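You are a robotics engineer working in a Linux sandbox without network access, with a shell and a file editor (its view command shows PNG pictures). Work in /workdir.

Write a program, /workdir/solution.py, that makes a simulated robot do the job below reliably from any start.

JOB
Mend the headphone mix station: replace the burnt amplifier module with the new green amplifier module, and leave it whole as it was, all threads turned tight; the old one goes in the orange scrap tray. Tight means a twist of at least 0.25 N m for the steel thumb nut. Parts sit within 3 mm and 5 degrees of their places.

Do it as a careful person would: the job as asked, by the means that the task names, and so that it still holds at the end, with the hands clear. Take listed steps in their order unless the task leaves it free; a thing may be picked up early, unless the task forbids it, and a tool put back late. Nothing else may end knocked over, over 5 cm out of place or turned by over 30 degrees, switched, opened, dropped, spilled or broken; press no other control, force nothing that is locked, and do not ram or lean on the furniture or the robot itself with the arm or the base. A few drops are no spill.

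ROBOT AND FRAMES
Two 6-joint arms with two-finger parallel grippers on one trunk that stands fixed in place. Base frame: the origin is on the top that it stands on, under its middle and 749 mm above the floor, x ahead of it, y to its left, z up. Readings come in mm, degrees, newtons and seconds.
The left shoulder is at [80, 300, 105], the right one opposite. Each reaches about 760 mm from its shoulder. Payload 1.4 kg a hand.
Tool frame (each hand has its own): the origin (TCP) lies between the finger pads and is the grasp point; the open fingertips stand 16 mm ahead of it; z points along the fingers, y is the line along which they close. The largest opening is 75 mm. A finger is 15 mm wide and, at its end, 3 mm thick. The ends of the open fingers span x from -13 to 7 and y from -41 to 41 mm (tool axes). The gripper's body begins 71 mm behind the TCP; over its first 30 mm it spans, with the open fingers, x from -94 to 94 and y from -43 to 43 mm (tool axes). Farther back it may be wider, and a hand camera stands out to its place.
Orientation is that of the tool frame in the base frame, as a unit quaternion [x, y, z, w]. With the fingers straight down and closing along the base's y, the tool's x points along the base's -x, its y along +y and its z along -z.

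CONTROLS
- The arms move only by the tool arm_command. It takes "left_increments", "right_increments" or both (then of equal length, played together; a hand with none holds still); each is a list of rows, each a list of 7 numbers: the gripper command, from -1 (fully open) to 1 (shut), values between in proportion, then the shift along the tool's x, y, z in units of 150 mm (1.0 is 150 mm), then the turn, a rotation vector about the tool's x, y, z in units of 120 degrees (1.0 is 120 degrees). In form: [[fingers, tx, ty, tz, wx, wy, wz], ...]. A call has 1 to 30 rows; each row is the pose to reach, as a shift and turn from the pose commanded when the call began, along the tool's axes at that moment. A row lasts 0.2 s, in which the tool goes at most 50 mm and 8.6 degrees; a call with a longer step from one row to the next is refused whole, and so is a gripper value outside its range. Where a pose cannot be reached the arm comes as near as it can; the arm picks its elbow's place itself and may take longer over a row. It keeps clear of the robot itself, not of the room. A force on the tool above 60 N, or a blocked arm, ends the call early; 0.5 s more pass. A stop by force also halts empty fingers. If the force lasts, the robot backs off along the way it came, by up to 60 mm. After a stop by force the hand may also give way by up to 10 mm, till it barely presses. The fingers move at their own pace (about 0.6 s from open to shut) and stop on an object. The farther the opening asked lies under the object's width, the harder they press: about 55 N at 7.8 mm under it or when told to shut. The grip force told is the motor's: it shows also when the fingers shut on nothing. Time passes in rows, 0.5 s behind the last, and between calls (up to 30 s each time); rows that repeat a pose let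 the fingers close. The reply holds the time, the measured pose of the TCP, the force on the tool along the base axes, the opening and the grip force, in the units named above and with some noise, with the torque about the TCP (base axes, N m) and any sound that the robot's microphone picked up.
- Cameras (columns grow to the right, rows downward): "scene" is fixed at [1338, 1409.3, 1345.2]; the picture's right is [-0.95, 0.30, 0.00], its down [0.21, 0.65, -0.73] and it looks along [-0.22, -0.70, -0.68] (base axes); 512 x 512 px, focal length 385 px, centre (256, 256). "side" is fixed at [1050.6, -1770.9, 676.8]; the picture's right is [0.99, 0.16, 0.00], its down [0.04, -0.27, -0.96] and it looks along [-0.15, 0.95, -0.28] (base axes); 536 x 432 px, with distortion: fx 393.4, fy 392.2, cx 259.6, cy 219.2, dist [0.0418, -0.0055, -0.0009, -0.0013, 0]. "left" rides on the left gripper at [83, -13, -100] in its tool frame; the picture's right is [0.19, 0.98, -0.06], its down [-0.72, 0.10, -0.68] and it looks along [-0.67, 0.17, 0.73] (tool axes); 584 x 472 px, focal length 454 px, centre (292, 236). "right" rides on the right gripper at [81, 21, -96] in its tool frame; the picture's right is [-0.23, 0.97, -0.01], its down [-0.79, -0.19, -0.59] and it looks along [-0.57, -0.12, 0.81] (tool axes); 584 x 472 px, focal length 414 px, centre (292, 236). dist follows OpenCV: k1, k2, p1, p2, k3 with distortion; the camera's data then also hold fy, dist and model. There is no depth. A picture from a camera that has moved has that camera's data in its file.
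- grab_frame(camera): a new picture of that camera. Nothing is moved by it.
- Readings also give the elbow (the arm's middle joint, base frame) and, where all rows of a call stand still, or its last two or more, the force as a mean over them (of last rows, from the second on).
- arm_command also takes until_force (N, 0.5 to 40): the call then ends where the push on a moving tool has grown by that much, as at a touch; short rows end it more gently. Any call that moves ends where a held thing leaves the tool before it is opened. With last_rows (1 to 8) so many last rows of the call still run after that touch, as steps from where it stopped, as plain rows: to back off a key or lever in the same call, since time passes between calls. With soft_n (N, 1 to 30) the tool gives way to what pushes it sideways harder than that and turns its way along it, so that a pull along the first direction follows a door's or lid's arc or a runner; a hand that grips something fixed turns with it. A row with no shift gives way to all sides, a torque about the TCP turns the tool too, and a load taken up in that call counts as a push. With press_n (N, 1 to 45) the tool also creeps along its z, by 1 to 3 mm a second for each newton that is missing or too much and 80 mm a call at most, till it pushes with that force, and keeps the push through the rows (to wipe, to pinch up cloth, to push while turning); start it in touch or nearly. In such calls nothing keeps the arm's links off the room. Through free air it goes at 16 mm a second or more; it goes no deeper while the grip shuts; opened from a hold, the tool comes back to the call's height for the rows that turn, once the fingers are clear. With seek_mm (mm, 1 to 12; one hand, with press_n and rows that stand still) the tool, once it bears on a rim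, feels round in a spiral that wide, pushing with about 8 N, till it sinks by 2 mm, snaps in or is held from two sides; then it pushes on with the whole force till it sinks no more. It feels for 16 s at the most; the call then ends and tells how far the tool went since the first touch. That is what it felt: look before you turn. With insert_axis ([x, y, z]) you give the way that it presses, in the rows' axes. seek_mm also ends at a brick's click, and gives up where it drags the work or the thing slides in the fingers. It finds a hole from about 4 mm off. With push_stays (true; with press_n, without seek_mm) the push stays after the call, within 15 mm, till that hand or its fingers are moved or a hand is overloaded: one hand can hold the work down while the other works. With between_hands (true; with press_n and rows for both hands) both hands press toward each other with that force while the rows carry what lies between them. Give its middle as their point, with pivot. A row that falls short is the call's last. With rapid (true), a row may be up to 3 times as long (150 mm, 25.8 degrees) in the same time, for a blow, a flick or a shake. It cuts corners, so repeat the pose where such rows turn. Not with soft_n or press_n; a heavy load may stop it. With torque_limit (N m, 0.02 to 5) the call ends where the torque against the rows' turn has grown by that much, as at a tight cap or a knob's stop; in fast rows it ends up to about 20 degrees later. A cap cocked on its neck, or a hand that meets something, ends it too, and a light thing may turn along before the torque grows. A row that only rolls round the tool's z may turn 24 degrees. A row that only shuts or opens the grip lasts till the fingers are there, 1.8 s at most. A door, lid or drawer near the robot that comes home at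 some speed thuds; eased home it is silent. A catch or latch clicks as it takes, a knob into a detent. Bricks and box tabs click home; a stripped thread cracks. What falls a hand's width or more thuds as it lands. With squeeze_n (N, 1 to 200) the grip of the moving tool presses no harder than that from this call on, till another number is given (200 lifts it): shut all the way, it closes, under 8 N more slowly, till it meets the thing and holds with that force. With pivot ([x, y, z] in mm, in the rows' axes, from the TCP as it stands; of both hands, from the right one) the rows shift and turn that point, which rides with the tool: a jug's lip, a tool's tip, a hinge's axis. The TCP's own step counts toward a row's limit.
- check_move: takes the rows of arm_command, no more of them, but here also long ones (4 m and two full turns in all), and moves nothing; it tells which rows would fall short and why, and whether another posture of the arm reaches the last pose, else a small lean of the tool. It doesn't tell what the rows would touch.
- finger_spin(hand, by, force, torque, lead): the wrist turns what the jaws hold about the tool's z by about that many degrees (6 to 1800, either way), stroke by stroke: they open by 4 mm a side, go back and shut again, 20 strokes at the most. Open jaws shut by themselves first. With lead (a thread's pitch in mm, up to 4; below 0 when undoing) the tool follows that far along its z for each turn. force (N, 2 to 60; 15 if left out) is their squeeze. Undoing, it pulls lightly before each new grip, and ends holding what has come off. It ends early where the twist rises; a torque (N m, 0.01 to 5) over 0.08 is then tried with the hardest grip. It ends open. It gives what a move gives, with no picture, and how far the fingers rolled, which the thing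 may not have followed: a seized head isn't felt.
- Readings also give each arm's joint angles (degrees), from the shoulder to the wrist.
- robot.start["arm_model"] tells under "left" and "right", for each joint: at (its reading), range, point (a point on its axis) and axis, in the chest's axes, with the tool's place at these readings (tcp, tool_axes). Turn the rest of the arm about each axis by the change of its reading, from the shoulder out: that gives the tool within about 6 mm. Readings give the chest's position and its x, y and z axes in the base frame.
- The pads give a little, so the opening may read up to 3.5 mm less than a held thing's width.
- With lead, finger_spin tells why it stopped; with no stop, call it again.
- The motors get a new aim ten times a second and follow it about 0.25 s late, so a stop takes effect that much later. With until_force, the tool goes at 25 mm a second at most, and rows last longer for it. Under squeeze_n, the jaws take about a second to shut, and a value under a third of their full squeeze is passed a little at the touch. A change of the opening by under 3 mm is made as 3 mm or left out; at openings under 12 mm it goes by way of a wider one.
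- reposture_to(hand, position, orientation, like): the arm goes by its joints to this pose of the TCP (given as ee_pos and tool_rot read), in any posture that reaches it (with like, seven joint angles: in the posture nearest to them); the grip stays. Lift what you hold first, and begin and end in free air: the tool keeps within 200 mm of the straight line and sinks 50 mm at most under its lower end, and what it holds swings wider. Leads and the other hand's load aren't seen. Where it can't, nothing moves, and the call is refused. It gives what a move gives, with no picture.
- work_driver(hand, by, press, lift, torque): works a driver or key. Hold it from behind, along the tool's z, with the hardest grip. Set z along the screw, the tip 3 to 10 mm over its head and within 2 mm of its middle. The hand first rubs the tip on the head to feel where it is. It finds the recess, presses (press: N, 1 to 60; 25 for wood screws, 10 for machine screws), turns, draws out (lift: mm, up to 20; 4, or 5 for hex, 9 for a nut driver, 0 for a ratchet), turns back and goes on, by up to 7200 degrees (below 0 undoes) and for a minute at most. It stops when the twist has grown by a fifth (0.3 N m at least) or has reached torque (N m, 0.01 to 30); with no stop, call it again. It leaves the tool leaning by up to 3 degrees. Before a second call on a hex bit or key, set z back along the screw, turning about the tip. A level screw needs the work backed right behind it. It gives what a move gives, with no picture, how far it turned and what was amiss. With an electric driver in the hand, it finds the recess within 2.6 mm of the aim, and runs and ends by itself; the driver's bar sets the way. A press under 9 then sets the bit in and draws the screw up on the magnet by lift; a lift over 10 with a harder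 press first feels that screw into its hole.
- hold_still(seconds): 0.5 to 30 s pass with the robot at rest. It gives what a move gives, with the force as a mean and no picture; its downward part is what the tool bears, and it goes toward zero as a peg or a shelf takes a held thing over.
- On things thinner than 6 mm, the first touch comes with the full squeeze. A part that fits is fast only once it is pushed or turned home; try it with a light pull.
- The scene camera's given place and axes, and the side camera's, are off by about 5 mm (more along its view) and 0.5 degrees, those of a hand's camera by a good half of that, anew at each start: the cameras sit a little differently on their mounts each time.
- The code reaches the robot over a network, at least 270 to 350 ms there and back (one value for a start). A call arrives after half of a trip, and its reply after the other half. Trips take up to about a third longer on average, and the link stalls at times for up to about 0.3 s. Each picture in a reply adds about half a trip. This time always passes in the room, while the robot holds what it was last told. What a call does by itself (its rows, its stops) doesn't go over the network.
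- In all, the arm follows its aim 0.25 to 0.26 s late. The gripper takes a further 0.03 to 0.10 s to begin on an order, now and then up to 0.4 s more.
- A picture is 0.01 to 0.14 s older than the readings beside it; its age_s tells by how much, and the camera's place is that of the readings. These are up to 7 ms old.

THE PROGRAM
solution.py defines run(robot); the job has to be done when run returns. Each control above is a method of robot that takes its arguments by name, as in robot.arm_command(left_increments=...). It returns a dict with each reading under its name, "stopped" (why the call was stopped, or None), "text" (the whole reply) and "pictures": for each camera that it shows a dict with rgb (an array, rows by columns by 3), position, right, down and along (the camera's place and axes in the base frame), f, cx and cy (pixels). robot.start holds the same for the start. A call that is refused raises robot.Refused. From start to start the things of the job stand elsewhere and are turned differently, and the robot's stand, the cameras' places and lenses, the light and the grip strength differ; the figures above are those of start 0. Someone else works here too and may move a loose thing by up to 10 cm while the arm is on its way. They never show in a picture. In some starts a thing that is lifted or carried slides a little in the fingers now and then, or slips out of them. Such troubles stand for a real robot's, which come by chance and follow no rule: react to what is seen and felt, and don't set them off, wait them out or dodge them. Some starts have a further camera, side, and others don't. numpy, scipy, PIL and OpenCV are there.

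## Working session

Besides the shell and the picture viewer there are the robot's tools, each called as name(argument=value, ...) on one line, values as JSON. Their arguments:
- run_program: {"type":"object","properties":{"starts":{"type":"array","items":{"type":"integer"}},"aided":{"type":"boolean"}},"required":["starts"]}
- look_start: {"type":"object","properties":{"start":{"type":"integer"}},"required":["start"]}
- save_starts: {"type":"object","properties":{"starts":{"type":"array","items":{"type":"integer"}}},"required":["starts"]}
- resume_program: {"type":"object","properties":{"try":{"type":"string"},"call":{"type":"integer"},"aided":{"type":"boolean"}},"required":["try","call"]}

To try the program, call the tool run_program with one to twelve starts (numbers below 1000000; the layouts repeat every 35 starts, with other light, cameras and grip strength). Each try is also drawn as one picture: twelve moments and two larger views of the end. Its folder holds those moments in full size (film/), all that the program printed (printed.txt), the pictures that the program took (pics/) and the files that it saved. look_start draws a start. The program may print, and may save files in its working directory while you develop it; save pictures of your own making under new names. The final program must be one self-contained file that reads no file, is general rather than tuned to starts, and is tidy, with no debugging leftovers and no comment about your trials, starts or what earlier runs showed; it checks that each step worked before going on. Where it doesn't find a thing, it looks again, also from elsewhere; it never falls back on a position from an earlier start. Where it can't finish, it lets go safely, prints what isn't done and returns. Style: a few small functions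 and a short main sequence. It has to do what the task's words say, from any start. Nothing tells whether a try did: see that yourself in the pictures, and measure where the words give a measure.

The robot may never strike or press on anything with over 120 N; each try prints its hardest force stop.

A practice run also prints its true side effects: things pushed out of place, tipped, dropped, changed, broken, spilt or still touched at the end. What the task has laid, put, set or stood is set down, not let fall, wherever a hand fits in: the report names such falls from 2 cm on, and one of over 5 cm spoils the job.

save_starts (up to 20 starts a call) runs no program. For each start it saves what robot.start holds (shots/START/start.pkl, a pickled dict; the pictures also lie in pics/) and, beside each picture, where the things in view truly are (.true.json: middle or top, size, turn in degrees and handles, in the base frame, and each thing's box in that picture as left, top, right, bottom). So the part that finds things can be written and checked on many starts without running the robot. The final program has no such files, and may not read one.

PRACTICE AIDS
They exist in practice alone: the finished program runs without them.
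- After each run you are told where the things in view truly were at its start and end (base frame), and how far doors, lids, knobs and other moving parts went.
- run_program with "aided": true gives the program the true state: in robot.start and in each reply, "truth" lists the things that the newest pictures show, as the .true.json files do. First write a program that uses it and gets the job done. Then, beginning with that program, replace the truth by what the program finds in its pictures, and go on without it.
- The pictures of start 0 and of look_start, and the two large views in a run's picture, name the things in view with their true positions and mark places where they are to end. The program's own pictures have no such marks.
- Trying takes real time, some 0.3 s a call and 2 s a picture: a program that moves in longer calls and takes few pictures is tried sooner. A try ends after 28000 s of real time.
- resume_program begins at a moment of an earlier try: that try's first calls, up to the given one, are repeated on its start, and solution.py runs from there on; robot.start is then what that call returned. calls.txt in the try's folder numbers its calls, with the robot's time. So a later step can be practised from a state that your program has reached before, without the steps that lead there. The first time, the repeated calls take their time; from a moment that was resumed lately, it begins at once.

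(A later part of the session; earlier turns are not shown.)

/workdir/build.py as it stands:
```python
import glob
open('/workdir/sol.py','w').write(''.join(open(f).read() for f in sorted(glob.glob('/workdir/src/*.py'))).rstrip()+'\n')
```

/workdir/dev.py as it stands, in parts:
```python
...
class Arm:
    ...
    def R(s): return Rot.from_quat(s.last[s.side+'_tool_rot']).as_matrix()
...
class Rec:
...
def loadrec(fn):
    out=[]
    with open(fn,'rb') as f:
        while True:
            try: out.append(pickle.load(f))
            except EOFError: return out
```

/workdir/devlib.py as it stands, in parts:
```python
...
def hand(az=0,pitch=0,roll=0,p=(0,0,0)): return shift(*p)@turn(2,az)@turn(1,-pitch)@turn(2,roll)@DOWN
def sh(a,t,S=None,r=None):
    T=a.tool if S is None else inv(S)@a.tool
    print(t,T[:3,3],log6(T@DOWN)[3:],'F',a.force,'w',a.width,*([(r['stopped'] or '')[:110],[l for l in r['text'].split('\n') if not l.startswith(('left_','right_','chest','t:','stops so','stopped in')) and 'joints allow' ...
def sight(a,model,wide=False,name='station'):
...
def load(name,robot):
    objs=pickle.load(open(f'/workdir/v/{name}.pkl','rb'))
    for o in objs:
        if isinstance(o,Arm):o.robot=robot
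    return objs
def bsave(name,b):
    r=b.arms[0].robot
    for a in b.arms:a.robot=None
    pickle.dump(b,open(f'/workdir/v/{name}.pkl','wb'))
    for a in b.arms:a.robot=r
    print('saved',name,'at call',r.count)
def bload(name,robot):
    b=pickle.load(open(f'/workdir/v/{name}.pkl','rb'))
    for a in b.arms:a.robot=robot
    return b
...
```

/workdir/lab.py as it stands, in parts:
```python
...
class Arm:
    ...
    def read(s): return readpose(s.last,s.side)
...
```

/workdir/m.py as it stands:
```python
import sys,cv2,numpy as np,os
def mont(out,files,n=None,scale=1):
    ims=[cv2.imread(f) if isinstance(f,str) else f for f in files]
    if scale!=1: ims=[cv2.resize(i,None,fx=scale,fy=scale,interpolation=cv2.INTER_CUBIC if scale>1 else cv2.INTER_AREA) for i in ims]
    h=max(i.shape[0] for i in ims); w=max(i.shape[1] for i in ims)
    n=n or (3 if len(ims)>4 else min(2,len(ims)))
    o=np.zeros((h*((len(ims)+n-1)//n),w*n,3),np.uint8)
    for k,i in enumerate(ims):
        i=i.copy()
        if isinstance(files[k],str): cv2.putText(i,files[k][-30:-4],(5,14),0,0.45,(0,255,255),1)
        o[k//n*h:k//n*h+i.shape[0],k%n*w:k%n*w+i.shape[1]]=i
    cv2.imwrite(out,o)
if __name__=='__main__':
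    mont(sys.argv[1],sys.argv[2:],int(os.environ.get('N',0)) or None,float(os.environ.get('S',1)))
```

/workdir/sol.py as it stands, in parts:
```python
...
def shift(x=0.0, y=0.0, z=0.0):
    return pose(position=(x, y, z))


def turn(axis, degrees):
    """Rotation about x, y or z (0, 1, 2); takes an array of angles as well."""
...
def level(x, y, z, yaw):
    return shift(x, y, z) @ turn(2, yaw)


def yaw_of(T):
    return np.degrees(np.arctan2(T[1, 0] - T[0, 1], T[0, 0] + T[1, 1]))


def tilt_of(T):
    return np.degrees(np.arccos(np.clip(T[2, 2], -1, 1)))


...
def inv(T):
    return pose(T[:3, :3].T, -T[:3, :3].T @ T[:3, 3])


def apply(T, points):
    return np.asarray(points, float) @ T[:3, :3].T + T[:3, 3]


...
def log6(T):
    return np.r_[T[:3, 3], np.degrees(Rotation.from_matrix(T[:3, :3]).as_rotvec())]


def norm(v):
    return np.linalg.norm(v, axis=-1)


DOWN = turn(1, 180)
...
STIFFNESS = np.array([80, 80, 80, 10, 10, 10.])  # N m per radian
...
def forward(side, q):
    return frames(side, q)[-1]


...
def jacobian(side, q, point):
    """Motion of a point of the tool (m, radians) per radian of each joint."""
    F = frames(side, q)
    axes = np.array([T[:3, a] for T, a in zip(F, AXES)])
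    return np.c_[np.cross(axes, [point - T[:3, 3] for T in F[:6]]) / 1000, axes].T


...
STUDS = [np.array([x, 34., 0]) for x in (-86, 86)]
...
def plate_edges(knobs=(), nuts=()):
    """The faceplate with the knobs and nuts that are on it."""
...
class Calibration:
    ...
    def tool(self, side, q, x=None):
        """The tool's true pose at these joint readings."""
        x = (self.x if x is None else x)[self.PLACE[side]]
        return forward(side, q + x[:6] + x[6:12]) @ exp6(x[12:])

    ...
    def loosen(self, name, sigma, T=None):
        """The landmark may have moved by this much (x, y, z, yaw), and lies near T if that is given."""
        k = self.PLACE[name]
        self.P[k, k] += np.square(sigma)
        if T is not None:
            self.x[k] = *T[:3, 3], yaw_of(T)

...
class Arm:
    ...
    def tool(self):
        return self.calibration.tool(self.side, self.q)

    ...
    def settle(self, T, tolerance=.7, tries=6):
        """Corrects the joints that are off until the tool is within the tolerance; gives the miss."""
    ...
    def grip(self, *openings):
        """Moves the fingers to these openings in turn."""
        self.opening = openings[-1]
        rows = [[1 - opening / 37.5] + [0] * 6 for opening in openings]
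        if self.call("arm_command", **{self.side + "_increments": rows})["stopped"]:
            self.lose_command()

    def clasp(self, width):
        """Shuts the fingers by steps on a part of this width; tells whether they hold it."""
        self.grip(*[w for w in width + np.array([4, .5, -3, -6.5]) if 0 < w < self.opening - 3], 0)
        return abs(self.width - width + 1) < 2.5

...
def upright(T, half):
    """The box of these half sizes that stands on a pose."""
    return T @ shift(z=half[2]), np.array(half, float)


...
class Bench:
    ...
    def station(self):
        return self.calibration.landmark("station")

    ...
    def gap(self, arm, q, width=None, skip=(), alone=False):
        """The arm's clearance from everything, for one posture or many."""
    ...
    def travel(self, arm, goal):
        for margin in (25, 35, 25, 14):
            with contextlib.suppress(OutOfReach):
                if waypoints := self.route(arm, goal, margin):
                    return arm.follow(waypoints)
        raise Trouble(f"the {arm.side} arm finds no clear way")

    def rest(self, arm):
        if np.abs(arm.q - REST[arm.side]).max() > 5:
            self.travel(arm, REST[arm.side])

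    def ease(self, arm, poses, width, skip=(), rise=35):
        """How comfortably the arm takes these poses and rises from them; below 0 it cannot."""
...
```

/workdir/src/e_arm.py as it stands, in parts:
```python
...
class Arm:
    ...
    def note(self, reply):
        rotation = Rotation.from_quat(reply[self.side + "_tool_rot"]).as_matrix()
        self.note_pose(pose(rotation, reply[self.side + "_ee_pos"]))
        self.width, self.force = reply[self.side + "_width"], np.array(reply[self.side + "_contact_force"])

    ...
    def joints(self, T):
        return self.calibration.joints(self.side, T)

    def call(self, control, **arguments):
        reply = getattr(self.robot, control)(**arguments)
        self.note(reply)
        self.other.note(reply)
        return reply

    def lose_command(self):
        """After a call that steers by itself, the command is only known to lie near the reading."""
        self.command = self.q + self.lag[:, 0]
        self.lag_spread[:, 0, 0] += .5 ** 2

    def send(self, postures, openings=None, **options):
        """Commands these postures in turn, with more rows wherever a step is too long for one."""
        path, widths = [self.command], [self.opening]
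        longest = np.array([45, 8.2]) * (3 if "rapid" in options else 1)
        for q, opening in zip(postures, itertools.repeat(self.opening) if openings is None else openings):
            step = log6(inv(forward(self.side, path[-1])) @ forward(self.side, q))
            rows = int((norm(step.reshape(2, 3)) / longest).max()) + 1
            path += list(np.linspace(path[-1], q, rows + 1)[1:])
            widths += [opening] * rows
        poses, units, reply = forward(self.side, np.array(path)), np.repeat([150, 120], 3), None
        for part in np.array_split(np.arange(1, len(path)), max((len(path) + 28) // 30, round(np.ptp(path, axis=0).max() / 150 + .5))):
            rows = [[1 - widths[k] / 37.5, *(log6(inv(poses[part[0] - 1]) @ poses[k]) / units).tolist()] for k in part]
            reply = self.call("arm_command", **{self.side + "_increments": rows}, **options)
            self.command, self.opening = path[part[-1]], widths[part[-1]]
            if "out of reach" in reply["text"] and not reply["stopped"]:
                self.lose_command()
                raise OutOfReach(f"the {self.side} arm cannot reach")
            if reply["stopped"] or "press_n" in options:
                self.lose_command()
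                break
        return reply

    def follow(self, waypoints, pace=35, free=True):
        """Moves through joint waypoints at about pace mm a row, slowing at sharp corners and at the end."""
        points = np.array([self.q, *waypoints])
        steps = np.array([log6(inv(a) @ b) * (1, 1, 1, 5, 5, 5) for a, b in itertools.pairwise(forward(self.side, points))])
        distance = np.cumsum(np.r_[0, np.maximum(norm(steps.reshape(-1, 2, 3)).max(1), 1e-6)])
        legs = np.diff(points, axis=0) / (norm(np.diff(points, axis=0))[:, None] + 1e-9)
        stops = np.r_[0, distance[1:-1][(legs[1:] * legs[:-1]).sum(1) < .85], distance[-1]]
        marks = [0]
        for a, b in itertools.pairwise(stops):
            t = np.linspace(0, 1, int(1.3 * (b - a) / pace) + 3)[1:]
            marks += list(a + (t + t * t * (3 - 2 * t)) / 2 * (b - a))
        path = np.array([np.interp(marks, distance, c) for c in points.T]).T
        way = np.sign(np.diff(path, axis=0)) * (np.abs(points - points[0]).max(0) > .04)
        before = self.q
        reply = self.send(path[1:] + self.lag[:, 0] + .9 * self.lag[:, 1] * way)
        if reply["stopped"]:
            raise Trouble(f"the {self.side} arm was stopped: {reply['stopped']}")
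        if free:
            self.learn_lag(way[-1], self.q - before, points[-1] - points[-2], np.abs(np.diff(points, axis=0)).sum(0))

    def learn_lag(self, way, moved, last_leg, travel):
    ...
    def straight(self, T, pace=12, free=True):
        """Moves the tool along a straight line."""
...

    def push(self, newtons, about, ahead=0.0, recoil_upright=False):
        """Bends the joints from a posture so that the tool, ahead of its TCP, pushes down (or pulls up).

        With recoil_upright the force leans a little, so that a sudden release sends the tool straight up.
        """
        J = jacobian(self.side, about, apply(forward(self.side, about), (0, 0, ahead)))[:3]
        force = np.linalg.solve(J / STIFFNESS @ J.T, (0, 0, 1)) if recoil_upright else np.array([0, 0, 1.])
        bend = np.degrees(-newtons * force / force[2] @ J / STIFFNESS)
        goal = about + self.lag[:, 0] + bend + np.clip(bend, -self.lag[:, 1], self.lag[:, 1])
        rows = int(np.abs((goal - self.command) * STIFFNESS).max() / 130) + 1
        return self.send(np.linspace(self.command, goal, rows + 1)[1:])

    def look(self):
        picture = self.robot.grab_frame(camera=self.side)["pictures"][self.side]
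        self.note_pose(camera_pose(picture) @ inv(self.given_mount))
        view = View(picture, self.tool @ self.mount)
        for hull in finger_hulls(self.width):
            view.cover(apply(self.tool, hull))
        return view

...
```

```bash
cd /workdir && python - <<'E'
p='src/e_arm.py';s=open(p).read()
old=s[s.index("        poses, units, reply ="):s.index('            reply = self.call("arm_command", **{self.side + "_increments": rows}, **options)')]
new='''        poses, reply = forward(self.side, np.array(path)), None
        for part in np.array_split(np.arange(1, len(path)), (len(path) + 28) // 30):
            steps = np.array([log6(inv(poses[part[0] - 1]) @ poses[k]) for k in part])
            for before, step in itertools.pairwise(steps):
                if norm(step[3:] - before[3:]) > 180:
                    step[3:] *= 1 - 360 / norm(step[3:])
            rows = np.c_[1 - np.array(widths)[part] / 37.5, steps[:, :3] / 150, steps[:, 3:] / 120].tolist()
'''
s=s.replace(old,new)
s=s.replace('''    def follow(self''','''    def aims(self, path):
        """The commands under which the joints follow a path, from its second posture on."""
        way = np.sign(np.diff(path, axis=0)) * (np.ptp(path, axis=0) > .04)
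        return path[1:] + self.lag[:, 0] + .9 * self.lag[:, 1] * way

    def follow(self''')
s=s.replace('''        way = np.sign(np.diff(path, axis=0)) * (np.abs(points - points[0]).max(0) > .04)
        before = self.q
        reply = self.send(path[1:] + self.lag[:, 0] + .9 * self.lag[:, 1] * way)
''','''        way, before = np.sign(path[-1] - path[-2]) * (np.ptp(path, axis=0) > .04), self.q
        reply = self.send(self.aims(path))
''').replace("self.learn_lag(way[-1],","self.learn_lag(way,")
old=s[s.index("    def push"):s.index("    def look")]
new='''    def bent(self, newtons, about, ahead=0.0, recoil_upright=False):
        """The command under which the tool, at a posture and ahead of its TCP, pushes down (or pulls up).

        With recoil_upright the force leans a little, so that a sudden release sends the tool straight up.
        """
        J = jacobian(self.side, about, apply(forward(self.side, about), (0, 0, ahead)))[:3]
        force = np.linalg.solve(J / STIFFNESS @ J.T, (0, 0, 1)) if recoil_upright else np.array([0, 0, 1.])
        bend = np.degrees(-newtons * force / force[2] @ J / STIFFNESS)
        return about + self.lag[:, 0] + bend + np.clip(bend, -self.lag[:, 1], self.lag[:, 1])

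    def push(self, *load):
        """Eases into the push that bent describes."""
        goal = self.bent(*load)
        rows = int(np.abs((goal - self.command) * STIFFNESS).max() / 130) + 1
        return self.send(np.linspace(self.command, goal, rows + 1)[1:])

'''
s=s.replace(old,new)
open(p,'w').write(s)
E
python build.py; cat >> devlib.py <<'E'
def sweep(a,N,z0,z1,y0,y1,pace):
    n=int(abs(y1-y0)/pace)+2;t=np.r_[0,np.cumsum(np.r_[.5,np.ones(n-2),.5])]/(n-1)
    return a.joints(np.array([N@shift(z=z0+s*(z1-z0))@turn(2,y0+s*(y1-y0))@DOWN for s in t]))
E
cat > solution.py <<'E'
import sys,os; sys.path.insert(0,'/workdir')
from devlib import *
def run(robot):
    robot=Rec(robot);robot.count=279;b=bload('nut',robot);L,R=b.arms;at=STUDS[1];M=plate_edges(b.knobs,b.nuts)
    R.note(robot.start);R.lose_command();R.opening=33
    y0,y1=-135,65;z=26
    def st(t,r):
        T=inv(N)@R.tool;print(t,T[:3,3],round(yaw_of(T@DOWN),1),round(tilt_of(T@DOWN),1),'F',R.force,'Tz',r['right_torque'][2],'j6',round(R.command[5]-R.q[5],2),'w',R.width,r['t'],r['stopped'],[l for l in r['text'].split('\n') if 'heard' in l])
    sight(R,M);N=b.station@shift(*at);y=-130
    for i in range(12):
        back=R.aims(sweep(R,N,z,z,y,y0,23));path=sweep(R,N,z,z+.55,y0,y1,(14,18,22)[min(i,2)]);go=R.aims(path);up=R.bent(-6,path[-1],0,True)
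        qs=[back[0]*0+(R.bent(0,R.q))]*2+list(back)+[back[-1]]*3+list(go)+[up]
        ws=[R.opening,36]+[36]*len(back)+[27,23.5,19]+[19]*(len(go)+1)
        r=R.send(qs,ws,rapid=True);st(len(qs),r);z+=.55;y=y1
        if r['stopped'] or (inv(N)@R.tool)[2,3]>z+5:break
        if i%3==0:S=b.station;b.calibration.loosen('station',[1,1,0,.3]);print(log6(inv(S)@sight(R,M)));N=b.station@shift(*at)
    R.straight(N@shift(z=50)@turn(2,y1)@DOWN);R.look()
    b.nuts.discard(1);bsave('nut1off',b)
E
```

```text
(no output)
```

resume_program(try="runs/025_start0", call=279)

```text
start 0: the program ran to its end; ended at 644 s after 6 calls; force stops 0; side effects: mix nut1 is still touched; picture: runs/027_start0/film.png
truly, at the start (base frame, mm): mix station case middle [244.0, -215.0, 20.0], turned 85.0 degrees; mix station faceplate middle [244.0, -215.0, 42.0], turned 85.0 degrees; green amplifier module middle [336.0, 318.0, 12.0], turned 138.0 degrees; steel thumb nut middle [203.0, -298.0, 41.0], turned 85.0 degrees; steel thumb nut middle [218.0, -127.0, 41.0], turned 85.0 degrees; red level knob middle [269.0, -302.0, 46.0], turned 85.0 degrees; yellow level knob middle [273.0, -260.0, 46.0], turned 85.0 degrees; green level knob middle [276.0, -218.0, 46.0], turned 85.0 degrees; blue level knob middle [280.0, -176.0, 46.0], turned 85.0 degrees; white level knob middle [283.0, -134.0, 46.0], turned 85.0 degrees; orange scrap tray top [218.0, 227.0, 4.0], turned -89.0 degrees; grey spares board middle [255.0, 248.0, -1.0], turned 105.0 degrees; orange scrap tray middle [218.0, 227.0, 11.0], turned -89.0 degrees; blue album cassette middle [237.0, -356.0, -272.0], turned -172.0 degrees; black stylus scale middle [275.0, 219.0, -296.0], turned 98.0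 degrees; pink polishing cloth middle [95.0, -600.0, 9.0], its own corners [[110.0, -711.0, -8.0], [89.0, -618.0, -9.0], [3.0, -545.0, -9.0], [192.0, -581.0, -9.0]], 32% lying open
truly, at the end (base frame, mm): mix station case middle [243.0, -216.0, 20.0], turned 87.0 degrees; mix station faceplate middle [243.0, -216.0, 42.0], turned 87.0 degrees; green amplifier module middle [336.0, 318.0, 12.0], turned 138.0 degrees; steel thumb nut middle [204.0, -299.0, 41.0], turned 87.0 degrees; steel thumb nut middle [211.0, -130.0, 68.0], turned 177.0 degrees; red level knob middle [414.0, -293.0, 2.0], turned 91.0 degrees; yellow level knob middle [413.0, -339.0, 2.0], turned -178.0 degrees; green level knob middle [416.0, -389.0, 2.0], turned -178.0 degrees; blue level knob middle [410.0, -239.0, 2.0], turned 169.0 degrees; white level knob middle [408.0, -188.0, 2.0], turned 122.0 degrees; orange scrap tray top [218.0, 227.0, 4.0], turned -89.0 degrees; grey spares board middle [255.0, 248.0, -1.0], turned 105.0 degrees; orange scrap tray middle [218.0, 227.0, 11.0], turned -89.0 degrees; yellow kids t-shirt middle [-21.0, 518.0, 22.0], its own corners (two of the hem, then the upper outer ends) [[58.0, 526.0, -8.0], [-13.0, 515.0, -8.0], [-74.0, 615.0, -8.0], [37.0, 444.0, -8.0]], the middle of its top edge [-105.0, 537.0, -5.0], 20% lying open; silver record weight middle [288.0, -116.0, -288.0], turned 95.0 degrees; green bubble level middle [284.0, -21.0, -296.0], turned 91.0 degrees
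24 [-1.    3.07 27.93] 64.2 0.4 F [ 2.   1.2 -7.8] Tz 0.05 j6 -0.68 w 24.4 635.1 None []
[-1.23  1.2   0.19  0.    0.    0.57]
29 [-3.31  2.59 36.1 ] 64.2 0.5 F [ 1.3  1.1 -2.4] Tz 0.0 j6 -0.8 w 24.9 642.3 None []
saved nut1off at call 285
```

```bash
cd /workdir && python - <<'E'
import cv2,glob
from m import mont
fs=sorted(glob.glob('runs/027_start0/pics/*.png'));print(fs)
mont('v/o.png',[cv2.imread(f)[60:330,130:450] for f in fs[-2:]],2,2)
E
```

```text
['runs/027_start0/pics/336_right.png', 'runs/027_start0/pics/338_right.png', 'runs/027_start0/pics/341_right.png']
```

View /workdir/v/o.png

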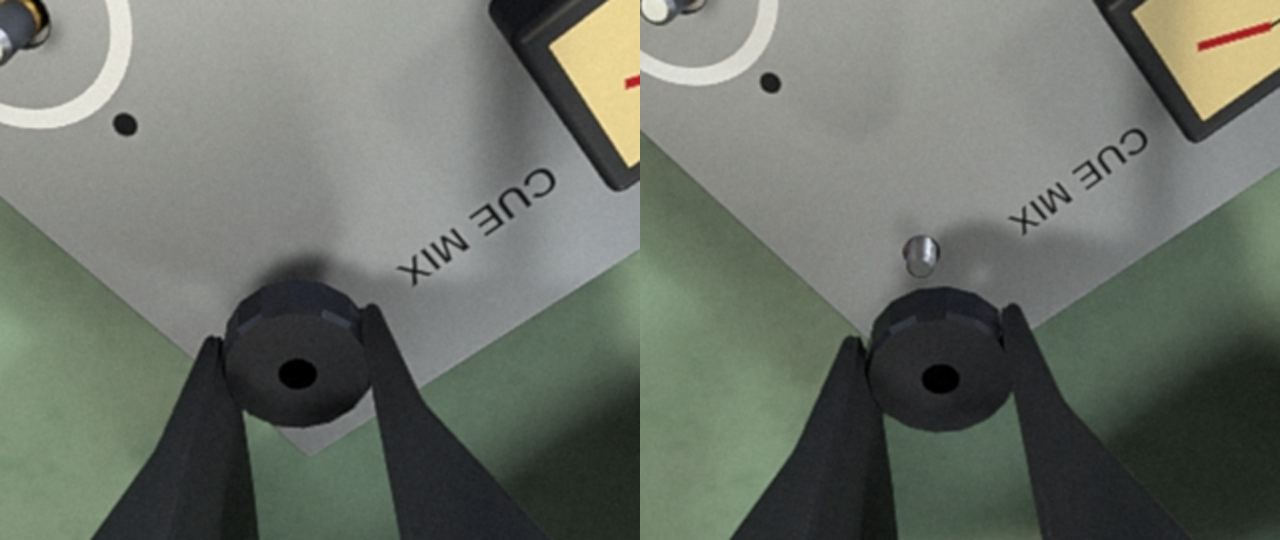

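```bash
cd /workdir && cat >> devlib.py <<'E'
def span(b,a,N,z,skip,w=36):
    ys=np.arange(0,360,5);ok=np.tile(b.ease(a,N@shift(z=z)@turn(2,ys)@DOWN,w,skip,15)>0,2)
    run=np.array([np.argmin(np.r_[ok[k:k+43],0]) for k in range(72)]);k=run.argmax()
    return ys[k],ys[k]+5*(run[k]-1)
def setdown(b,a,P,w):
    b.travel(a,a.joints(shift(z=25)@P));a.straight(shift(z=-5)@P,free=False);sh(a,'set',P@DOWN)
    a.send([a.bent(0,a.q)]);a.grip(w);a.load=None;a.straight(shift(z=30)@P)
def bestyaw(b,a,P,w,skip=(),ys=np.arange(0,360,10)):
    G=P@turn(2,ys)@DOWN;e=b.ease(a,G,w,skip)-np.abs(np.nan_to_num(a.joints(G)[:,5]-a.q[5]))/30;print('ease',e.max());return G[e.argmax()]
E
cat > solution.py <<'E'
import sys,os; sys.path.insert(0,'/workdir')
from devlib import *
def run(robot):
    robot=Rec(robot);robot.count=285;b=bload('nut1off',robot);L,R=b.arms
    def st(t,r):
        T=inv(N)@R.tool;print(t,T[:3,3],round(yaw_of(T@DOWN),1),'F',R.force,'j6',round(R.command[5]-R.q[5],2),'w',R.width,r['t'],r['stopped'] or '',[l for l in r['text'].split('\n') if 'heard' in l] or '')
    b.calibration.loosen('station',[2,2,0,1]);sight(R,plate_edges((),b.nuts))
    R.load=np.array([[0,0,10,13.]])
    setdown(b,R,bestyaw(b,R,shift(350,-90,b.table+21),36,['table']),36);R.look()
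    b.things['n1']=upright(shift(350,-90,b.table),(12,12,8))
    at=STUDS[0];M=plate_edges((),b.nuts);N=b.station@shift(*at);z=20
    y0,y1=span(b,R,N,z,[0]);print(y0,y1)
    G=lambda z,y:b.station@shift(*at)@shift(z=z)@turn(2,y)@DOWN
    b.travel(R,R.joints(G(z+25,y0)));sight(R,M);R.straight(G(z,y0));turned=0
    for i in range(40):
        S=b.station;b.calibration.loosen('station',[.3,.3,0,.1]);sight(R,M);N=b.station@shift(*at);d=log6(inv(S)@b.station)
        if norm(d[:2])>.7:print('moved',d)
        m=R.settle(G(z,y0),1.5)
        dz=(y1-y0)/360;go=R.aims(sweep(R,N,z,z+dz,y0,y1,14 if i else 6));c=R.command
        r=R.send([c]*3+list(go),[27,23.5]+[19 if i else 10]*(len(go)+1),rapid=True);z+=dz;turned+=y1-y0
        if i<2 or r['stopped']:st('turn',r)
        q=R.q;z1=R.tool[2,3];r=R.send([R.bent(-4,q,0,True)])
        if R.tool[2,3]>z1+3:break
        back=R.aims(sweep(R,N,z,z,y1,y0,23))
        R.send([R.bent(0,q)]*2+list(back),[R.opening]+[36]*(len(back)+1),rapid=True)
    st(turned,r);R.straight(G(50,y1));b.nuts.discard(0);R.look();R.load=np.array([[0,0,10,13.]])
    setdown(b,R,bestyaw(b,R,shift(350,-40,b.table+20),36,['table']),44)
    b.things['n0']=upright(shift(350,-40,b.table),(12,12,8))
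    M=plate_edges();g=inv(b.station)@bestyaw(b,R,b.station@shift(0,26,19),44,['meter'],np.array([0,180]));print(g)
    b.travel(R,R.joints(shift(z=30)@b.station@g));sight(R,M);R.straight(b.station@g);sight(R,M);R.settle(b.station@g)
    bsave('plate',b);print(R.clasp(30),R.width);sh(R,'grip',b.station);R.look()
    q=R.q;z1=R.tool[2,3]
    for f in (3,6,9):r=R.push(-f,q,0,True);sh(R,f,b.station,r);R.look()
    R.straight(shift(z=45)@b.station@g,free=False);sh(R,'up',b.station);R.look()
    bsave('plateup',b)
E
```

```text
(no output)
```

resume_program(try="runs/027_start0", call=285)

```text
start 0: the program ran to its end; ended at 914 s after 162 calls; force stops 0; side effects: mix plate is still touched; picture: runs/028_start0/film.png
truly, at the start (base frame, mm): mix station case middle [244.0, -215.0, 20.0], turned 85.0 degrees; mix station faceplate middle [244.0, -215.0, 42.0], turned 85.0 degrees; green amplifier module middle [336.0, 318.0, 12.0], turned 138.0 degrees; steel thumb nut middle [203.0, -298.0, 41.0], turned 85.0 degrees; steel thumb nut middle [218.0, -127.0, 41.0], turned 85.0 degrees; red level knob middle [269.0, -302.0, 46.0], turned 85.0 degrees; yellow level knob middle [273.0, -260.0, 46.0], turned 85.0 degrees; green level knob middle [276.0, -218.0, 46.0], turned 85.0 degrees; blue level knob middle [280.0, -176.0, 46.0], turned 85.0 degrees; white level knob middle [283.0, -134.0, 46.0], turned 85.0 degrees; orange scrap tray top [218.0, 227.0, 4.0], turned -89.0 degrees; grey spares board middle [255.0, 248.0, -1.0], turned 105.0 degrees; orange scrap tray middle [218.0, 227.0, 11.0], turned -89.0 degrees; blue album cassette middle [237.0, -356.0, -272.0], turned -172.0 degrees; black stylus scale middle [275.0, 219.0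, -296.0], turned 98.0 degrees; pink polishing cloth middle [95.0, -600.0, 9.0], its own corners [[110.0, -711.0, -8.0], [89.0, -618.0, -9.0], [3.0, -545.0, -9.0], [192.0, -581.0, -9.0]], 32% lying open
truly, at the end (base frame, mm): mix station case middle [243.0, -216.0, 20.0], turned 87.0 degrees; mix station faceplate middle [243.0, -214.0, 84.0], turned 86.0 degrees; green amplifier module middle [336.0, 318.0, 12.0], turned 138.0 degrees; steel thumb nut middle [343.0, -28.0, -2.0], turned -59.0 degrees; red level knob middle [414.0, -293.0, 2.0], turned 91.0 degrees; yellow level knob middle [413.0, -339.0, 2.0], turned -178.0 degrees; green level knob middle [416.0, -389.0, 2.0], turned -178.0 degrees; blue level knob middle [410.0, -239.0, 2.0], turned 169.0 degrees; white level knob middle [408.0, -188.0, 2.0], turned 122.0 degrees; orange scrap tray top [218.0, 227.0, 4.0], turned -89.0 degrees; grey spares board middle [255.0, 248.0, -1.0], turned 105.0 degrees; orange scrap tray middle [218.0, 227.0, 11.0], turned -89.0 degrees; yellow kids t-shirt middle [-21.0, 518.0, 22.0], its own corners (two of the hem, then the upper outer ends) [[58.0, 526.0, -8.0], [-13.0, 515.0, -8.0], [-74.0, 615.0, -8.0], [37.0, 444.0, -8.0]], the middle of its top edge [-105.0, 537.0, -5.0], 20% lying open; blue album cassette middle [237.0, -356.0, -272.0], turned -172.0 degrees; silver record weight middle [288.0, -116.0, -288.0], turned 95.0 degrees; pink polishing cloth middle [95.0, -600.0, 9.0], its own corners [[110.0, -711.0, -8.0], [89.0, -618.0, -9.0], [3.0, -545.0, -9.0], [192.0, -581.0, -9.0]], 32% lying open
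ease 15.951517011829603
set [0.33 1.97 0.73] [0.26 0.07 0.2 ] F [0.7 0.7 5.3] w 24.9
170 255
turn [-0.52 -1.51 20.78] -104.8 F [-3.8  1.1  0.4] j6 0.32 w 23.0 673.6  
turn [ 0.81 -0.06 19.84] -105.4 F [-1.4 -0.7  0.2] j6 -0.19 w 23.5 681.9  
2295 [ 0.47 -0.85 28.12] -105.2 F [ 1.8 -1.1 -1.9] j6 0.68 w 23.5 884.2  
ease 15.903302822609554
set [-4.49  6.94  1.51] [ 0.48  0.23 -0.6 ] F [1.5 2.8 7.1] w 23.5
ease 13.541493690531563
[[-1.  0.  0.  0.]
 [-0.  1. -0. 26.]
 [-0.  0. -1. 19.]
 [ 0.  0.  0.  1.]]
saved plate at call 437
True 29.7
grip [-0.05 26.15 19.85] [-0.04 -0.03  0.27] F [-0.3  0.8  1.6] w 29.7
3 [ 0.06 27.57 20.81] [0.18 0.22 0.52] F [ 0.7 -1.1 -5.6] w 29.7  
6 [ 1.09 27.09 25.81] [-0.07 -0.22  0.28] F [-0.4 -3.4 -5.6] w 29.7  
9 [ 1.37 26.69 28.21] [-0.07 -0.23  0.29] F [ 0.3 -0.9 -4.5] w 29.7  
up [ 1.45 26.36 62.86] [ 0.36 -0.66  0.12] F [-1.1 -1.1 -6. ] w 29.7
saved plateup at call 447
```

```bash
cd /workdir && fs=($(ls runs/028_start0/pics/*.png)); N=2 python m.py v/o.png ${fs[2]} ${fs[-7]} ${fs[-5]} ${fs[-1]}
```

```text
(no output)
```

View /workdir/v/o.png

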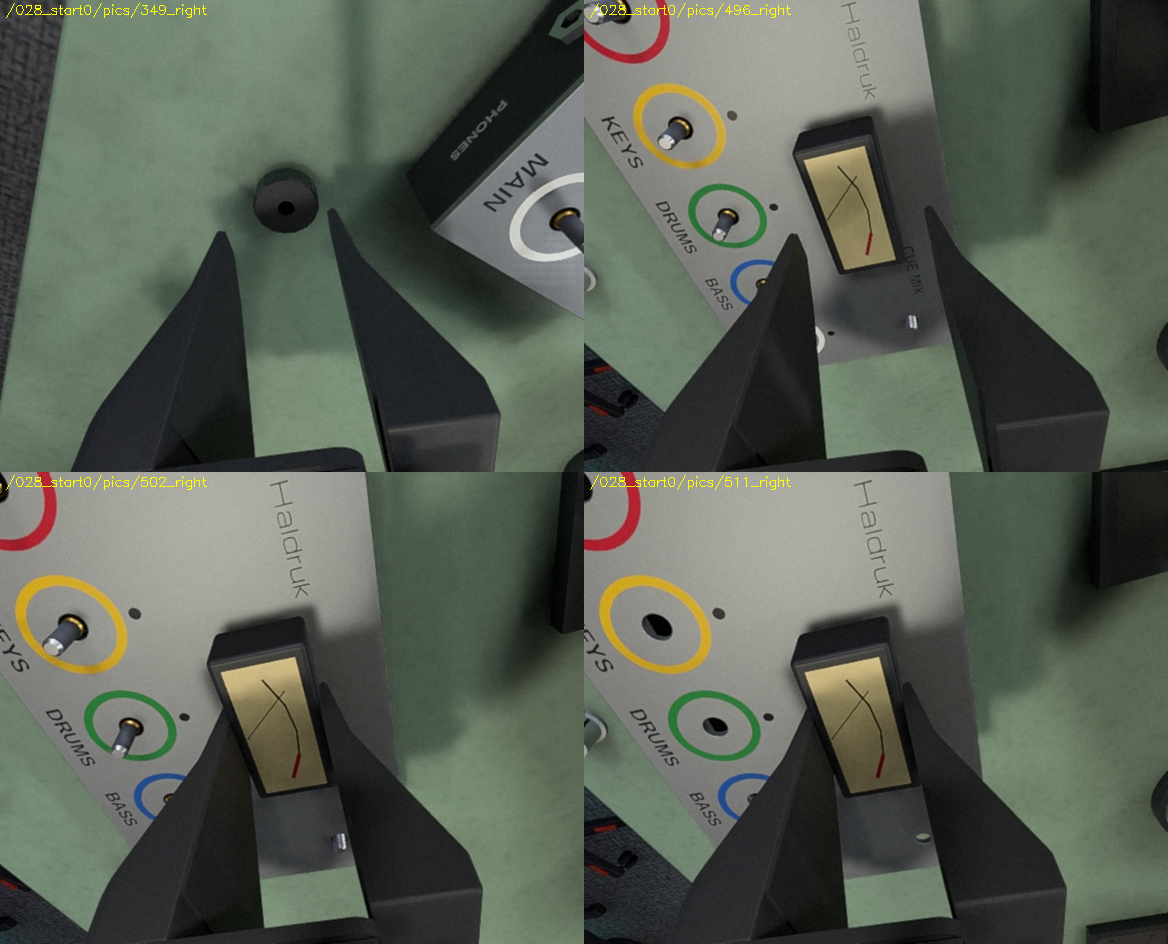

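```bash
cd /workdir && cat > solution.py <<'E'
import sys,os; sys.path.insert(0,'/workdir')
from devlib import *
def run(robot):
    robot=Rec(robot);robot.count=447;b=bload('plateup',robot);L,R=b.arms;b.closed=False;views=[]
    def snap(a,tag):
        v=a.look();views.append((tag,a.side,dict(rgb=v.rgb,f=v.f,cx=v.centre[0]+.5,cy=v.centre[1]+.5),v.camera,a.tool,a.width))
    inhand=inv(R.tool)@shift(z=43)@b.station
    R.load=np.array([[*apply(inhand,(x,y,3)),8] for x in range(-105,106,30) for y in (-60,-20,20,60)])
    P=bestyaw(b,R,level(280,-440,b.table+3,0)@shift(0,26,19.5),44,['table'],np.array([0,180]))
    # side view of the held plate by the other hand
    for p,az,pitch in (((230,-10,130),-75,10),):
        b.travel(L,L.joints(hand(az,pitch,0,p)));snap(L,'watch')
    b.rest(L)
    b.travel(R,R.joints(shift(z=25)@P));R.straight(shift(z=-12)@P,free=False);sh(R,'set',P@DOWN)
    R.send([R.bent(0,R.q)]);R.grip(44);R.load=None;b.notes['plate']=R.tool;R.straight(shift(z=40)@P);snap(R,'plate')
    b.things['plate']=upright(level(280,-440,b.table,0),(110,65,12))
    for x,z,yaw in ((0,110,180),(0,60,180),(0,60,-90),(-30,70,-130),(30,70,-40),(0,35,-90)):
        try:b.travel(R,R.joints(b.station@shift(x,0,z)@turn(2,yaw)@DOWN));snap(R,'case')
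        except Trouble as e:print(e)
    for p,az,roll in (((300,270,130),0,0),((336,318,60),0,0),((336,318,60),0,48),((336,318,60),0,-42),((218,227,70),-25,60)):
        try:b.travel(L,L.joints(hand(az,0,roll,p)));snap(L,'spare')
        except Trouble as e:print(e)
    b.rest(L);pickle.dump(views,open('/workdir/v/views_open.pkl','wb'));bsave('open',b)
E
```

```text
(no output)
```

resume_program(try="runs/028_start0", call=447)

```text
start 0: the program crashed; ended at 923 s after 4 calls; force stops 0; side effects: mix plate is still touched; picture: runs/029_start0/film.png
truly, at the start (base frame, mm): mix station case middle [244.0, -215.0, 20.0], turned 85.0 degrees; mix station faceplate middle [244.0, -215.0, 42.0], turned 85.0 degrees; green amplifier module middle [336.0, 318.0, 12.0], turned 138.0 degrees; steel thumb nut middle [203.0, -298.0, 41.0], turned 85.0 degrees; steel thumb nut middle [218.0, -127.0, 41.0], turned 85.0 degrees; red level knob middle [269.0, -302.0, 46.0], turned 85.0 degrees; yellow level knob middle [273.0, -260.0, 46.0], turned 85.0 degrees; green level knob middle [276.0, -218.0, 46.0], turned 85.0 degrees; blue level knob middle [280.0, -176.0, 46.0], turned 85.0 degrees; white level knob middle [283.0, -134.0, 46.0], turned 85.0 degrees; orange scrap tray top [218.0, 227.0, 4.0], turned -89.0 degrees; grey spares board middle [255.0, 248.0, -1.0], turned 105.0 degrees; orange scrap tray middle [218.0, 227.0, 11.0], turned -89.0 degrees; blue album cassette middle [237.0, -356.0, -272.0], turned -172.0 degrees; black stylus scale middle [275.0, 219.0, -296.0], turned 98.0 degrees; pink polishing cloth middle [95.0, -600.0, 9.0], its own corners [[110.0, -711.0, -8.0], [89.0, -618.0, -9.0], [3.0, -545.0, -9.0],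 [192.0, -581.0, -9.0]], 32% lying open
truly, at the end (base frame, mm): mix station case middle [243.0, -216.0, 20.0], turned 87.0 degrees; mix station faceplate middle [243.0, -214.0, 84.0], turned 86.0 degrees; green amplifier module middle [336.0, 318.0, 12.0], turned 138.0 degrees; steel thumb nut middle [343.0, -28.0, -2.0], turned -59.0 degrees; red level knob middle [414.0, -293.0, 2.0], turned 91.0 degrees; yellow level knob middle [413.0, -339.0, 2.0], turned -178.0 degrees; green level knob middle [416.0, -389.0, 2.0], turned -178.0 degrees; blue level knob middle [410.0, -239.0, 2.0], turned 169.0 degrees; white level knob middle [408.0, -188.0, 2.0], turned 122.0 degrees; orange scrap tray top [218.0, 227.0, 4.0], turned -89.0 degrees; orange scrap tray middle [218.0, 227.0, 11.0], turned -89.0 degrees; grey spares board middle [255.0, 248.0, -1.0], turned 105.0 degrees; blue album cassette middle [237.0, -356.0, -272.0], turned -172.0 degrees; silver record weight middle [288.0, -116.0, -288.0], turned 95.0 degrees; pink polishing cloth middle [95.0, -600.0, 9.0], its own corners [[110.0, -711.0, -8.0], [89.0, -618.0, -9.0], [3.0, -545.0, -9.0], [192.0, -581.0, -9.0]], 32% lying open; white tape board middle [130.0, -307.0, -312.0], turned 99.0 degrees
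ease 14.42626719291609
Traceback (most recent call last):
  File "solution.py", line 12, in run
    b.travel(L,L.joints(hand(az,pitch,0,p)));snap(L,'watch')
    ~~~~~~~~^^^^^^^^^^^^^^^^^^^^^^^^^^^^^^^^
  File "/workdir/sol.py", line 790, in travel
    raise Trouble(f"the {arm.side} arm finds no clear way")
sol.Trouble: the left arm finds no clear way
```

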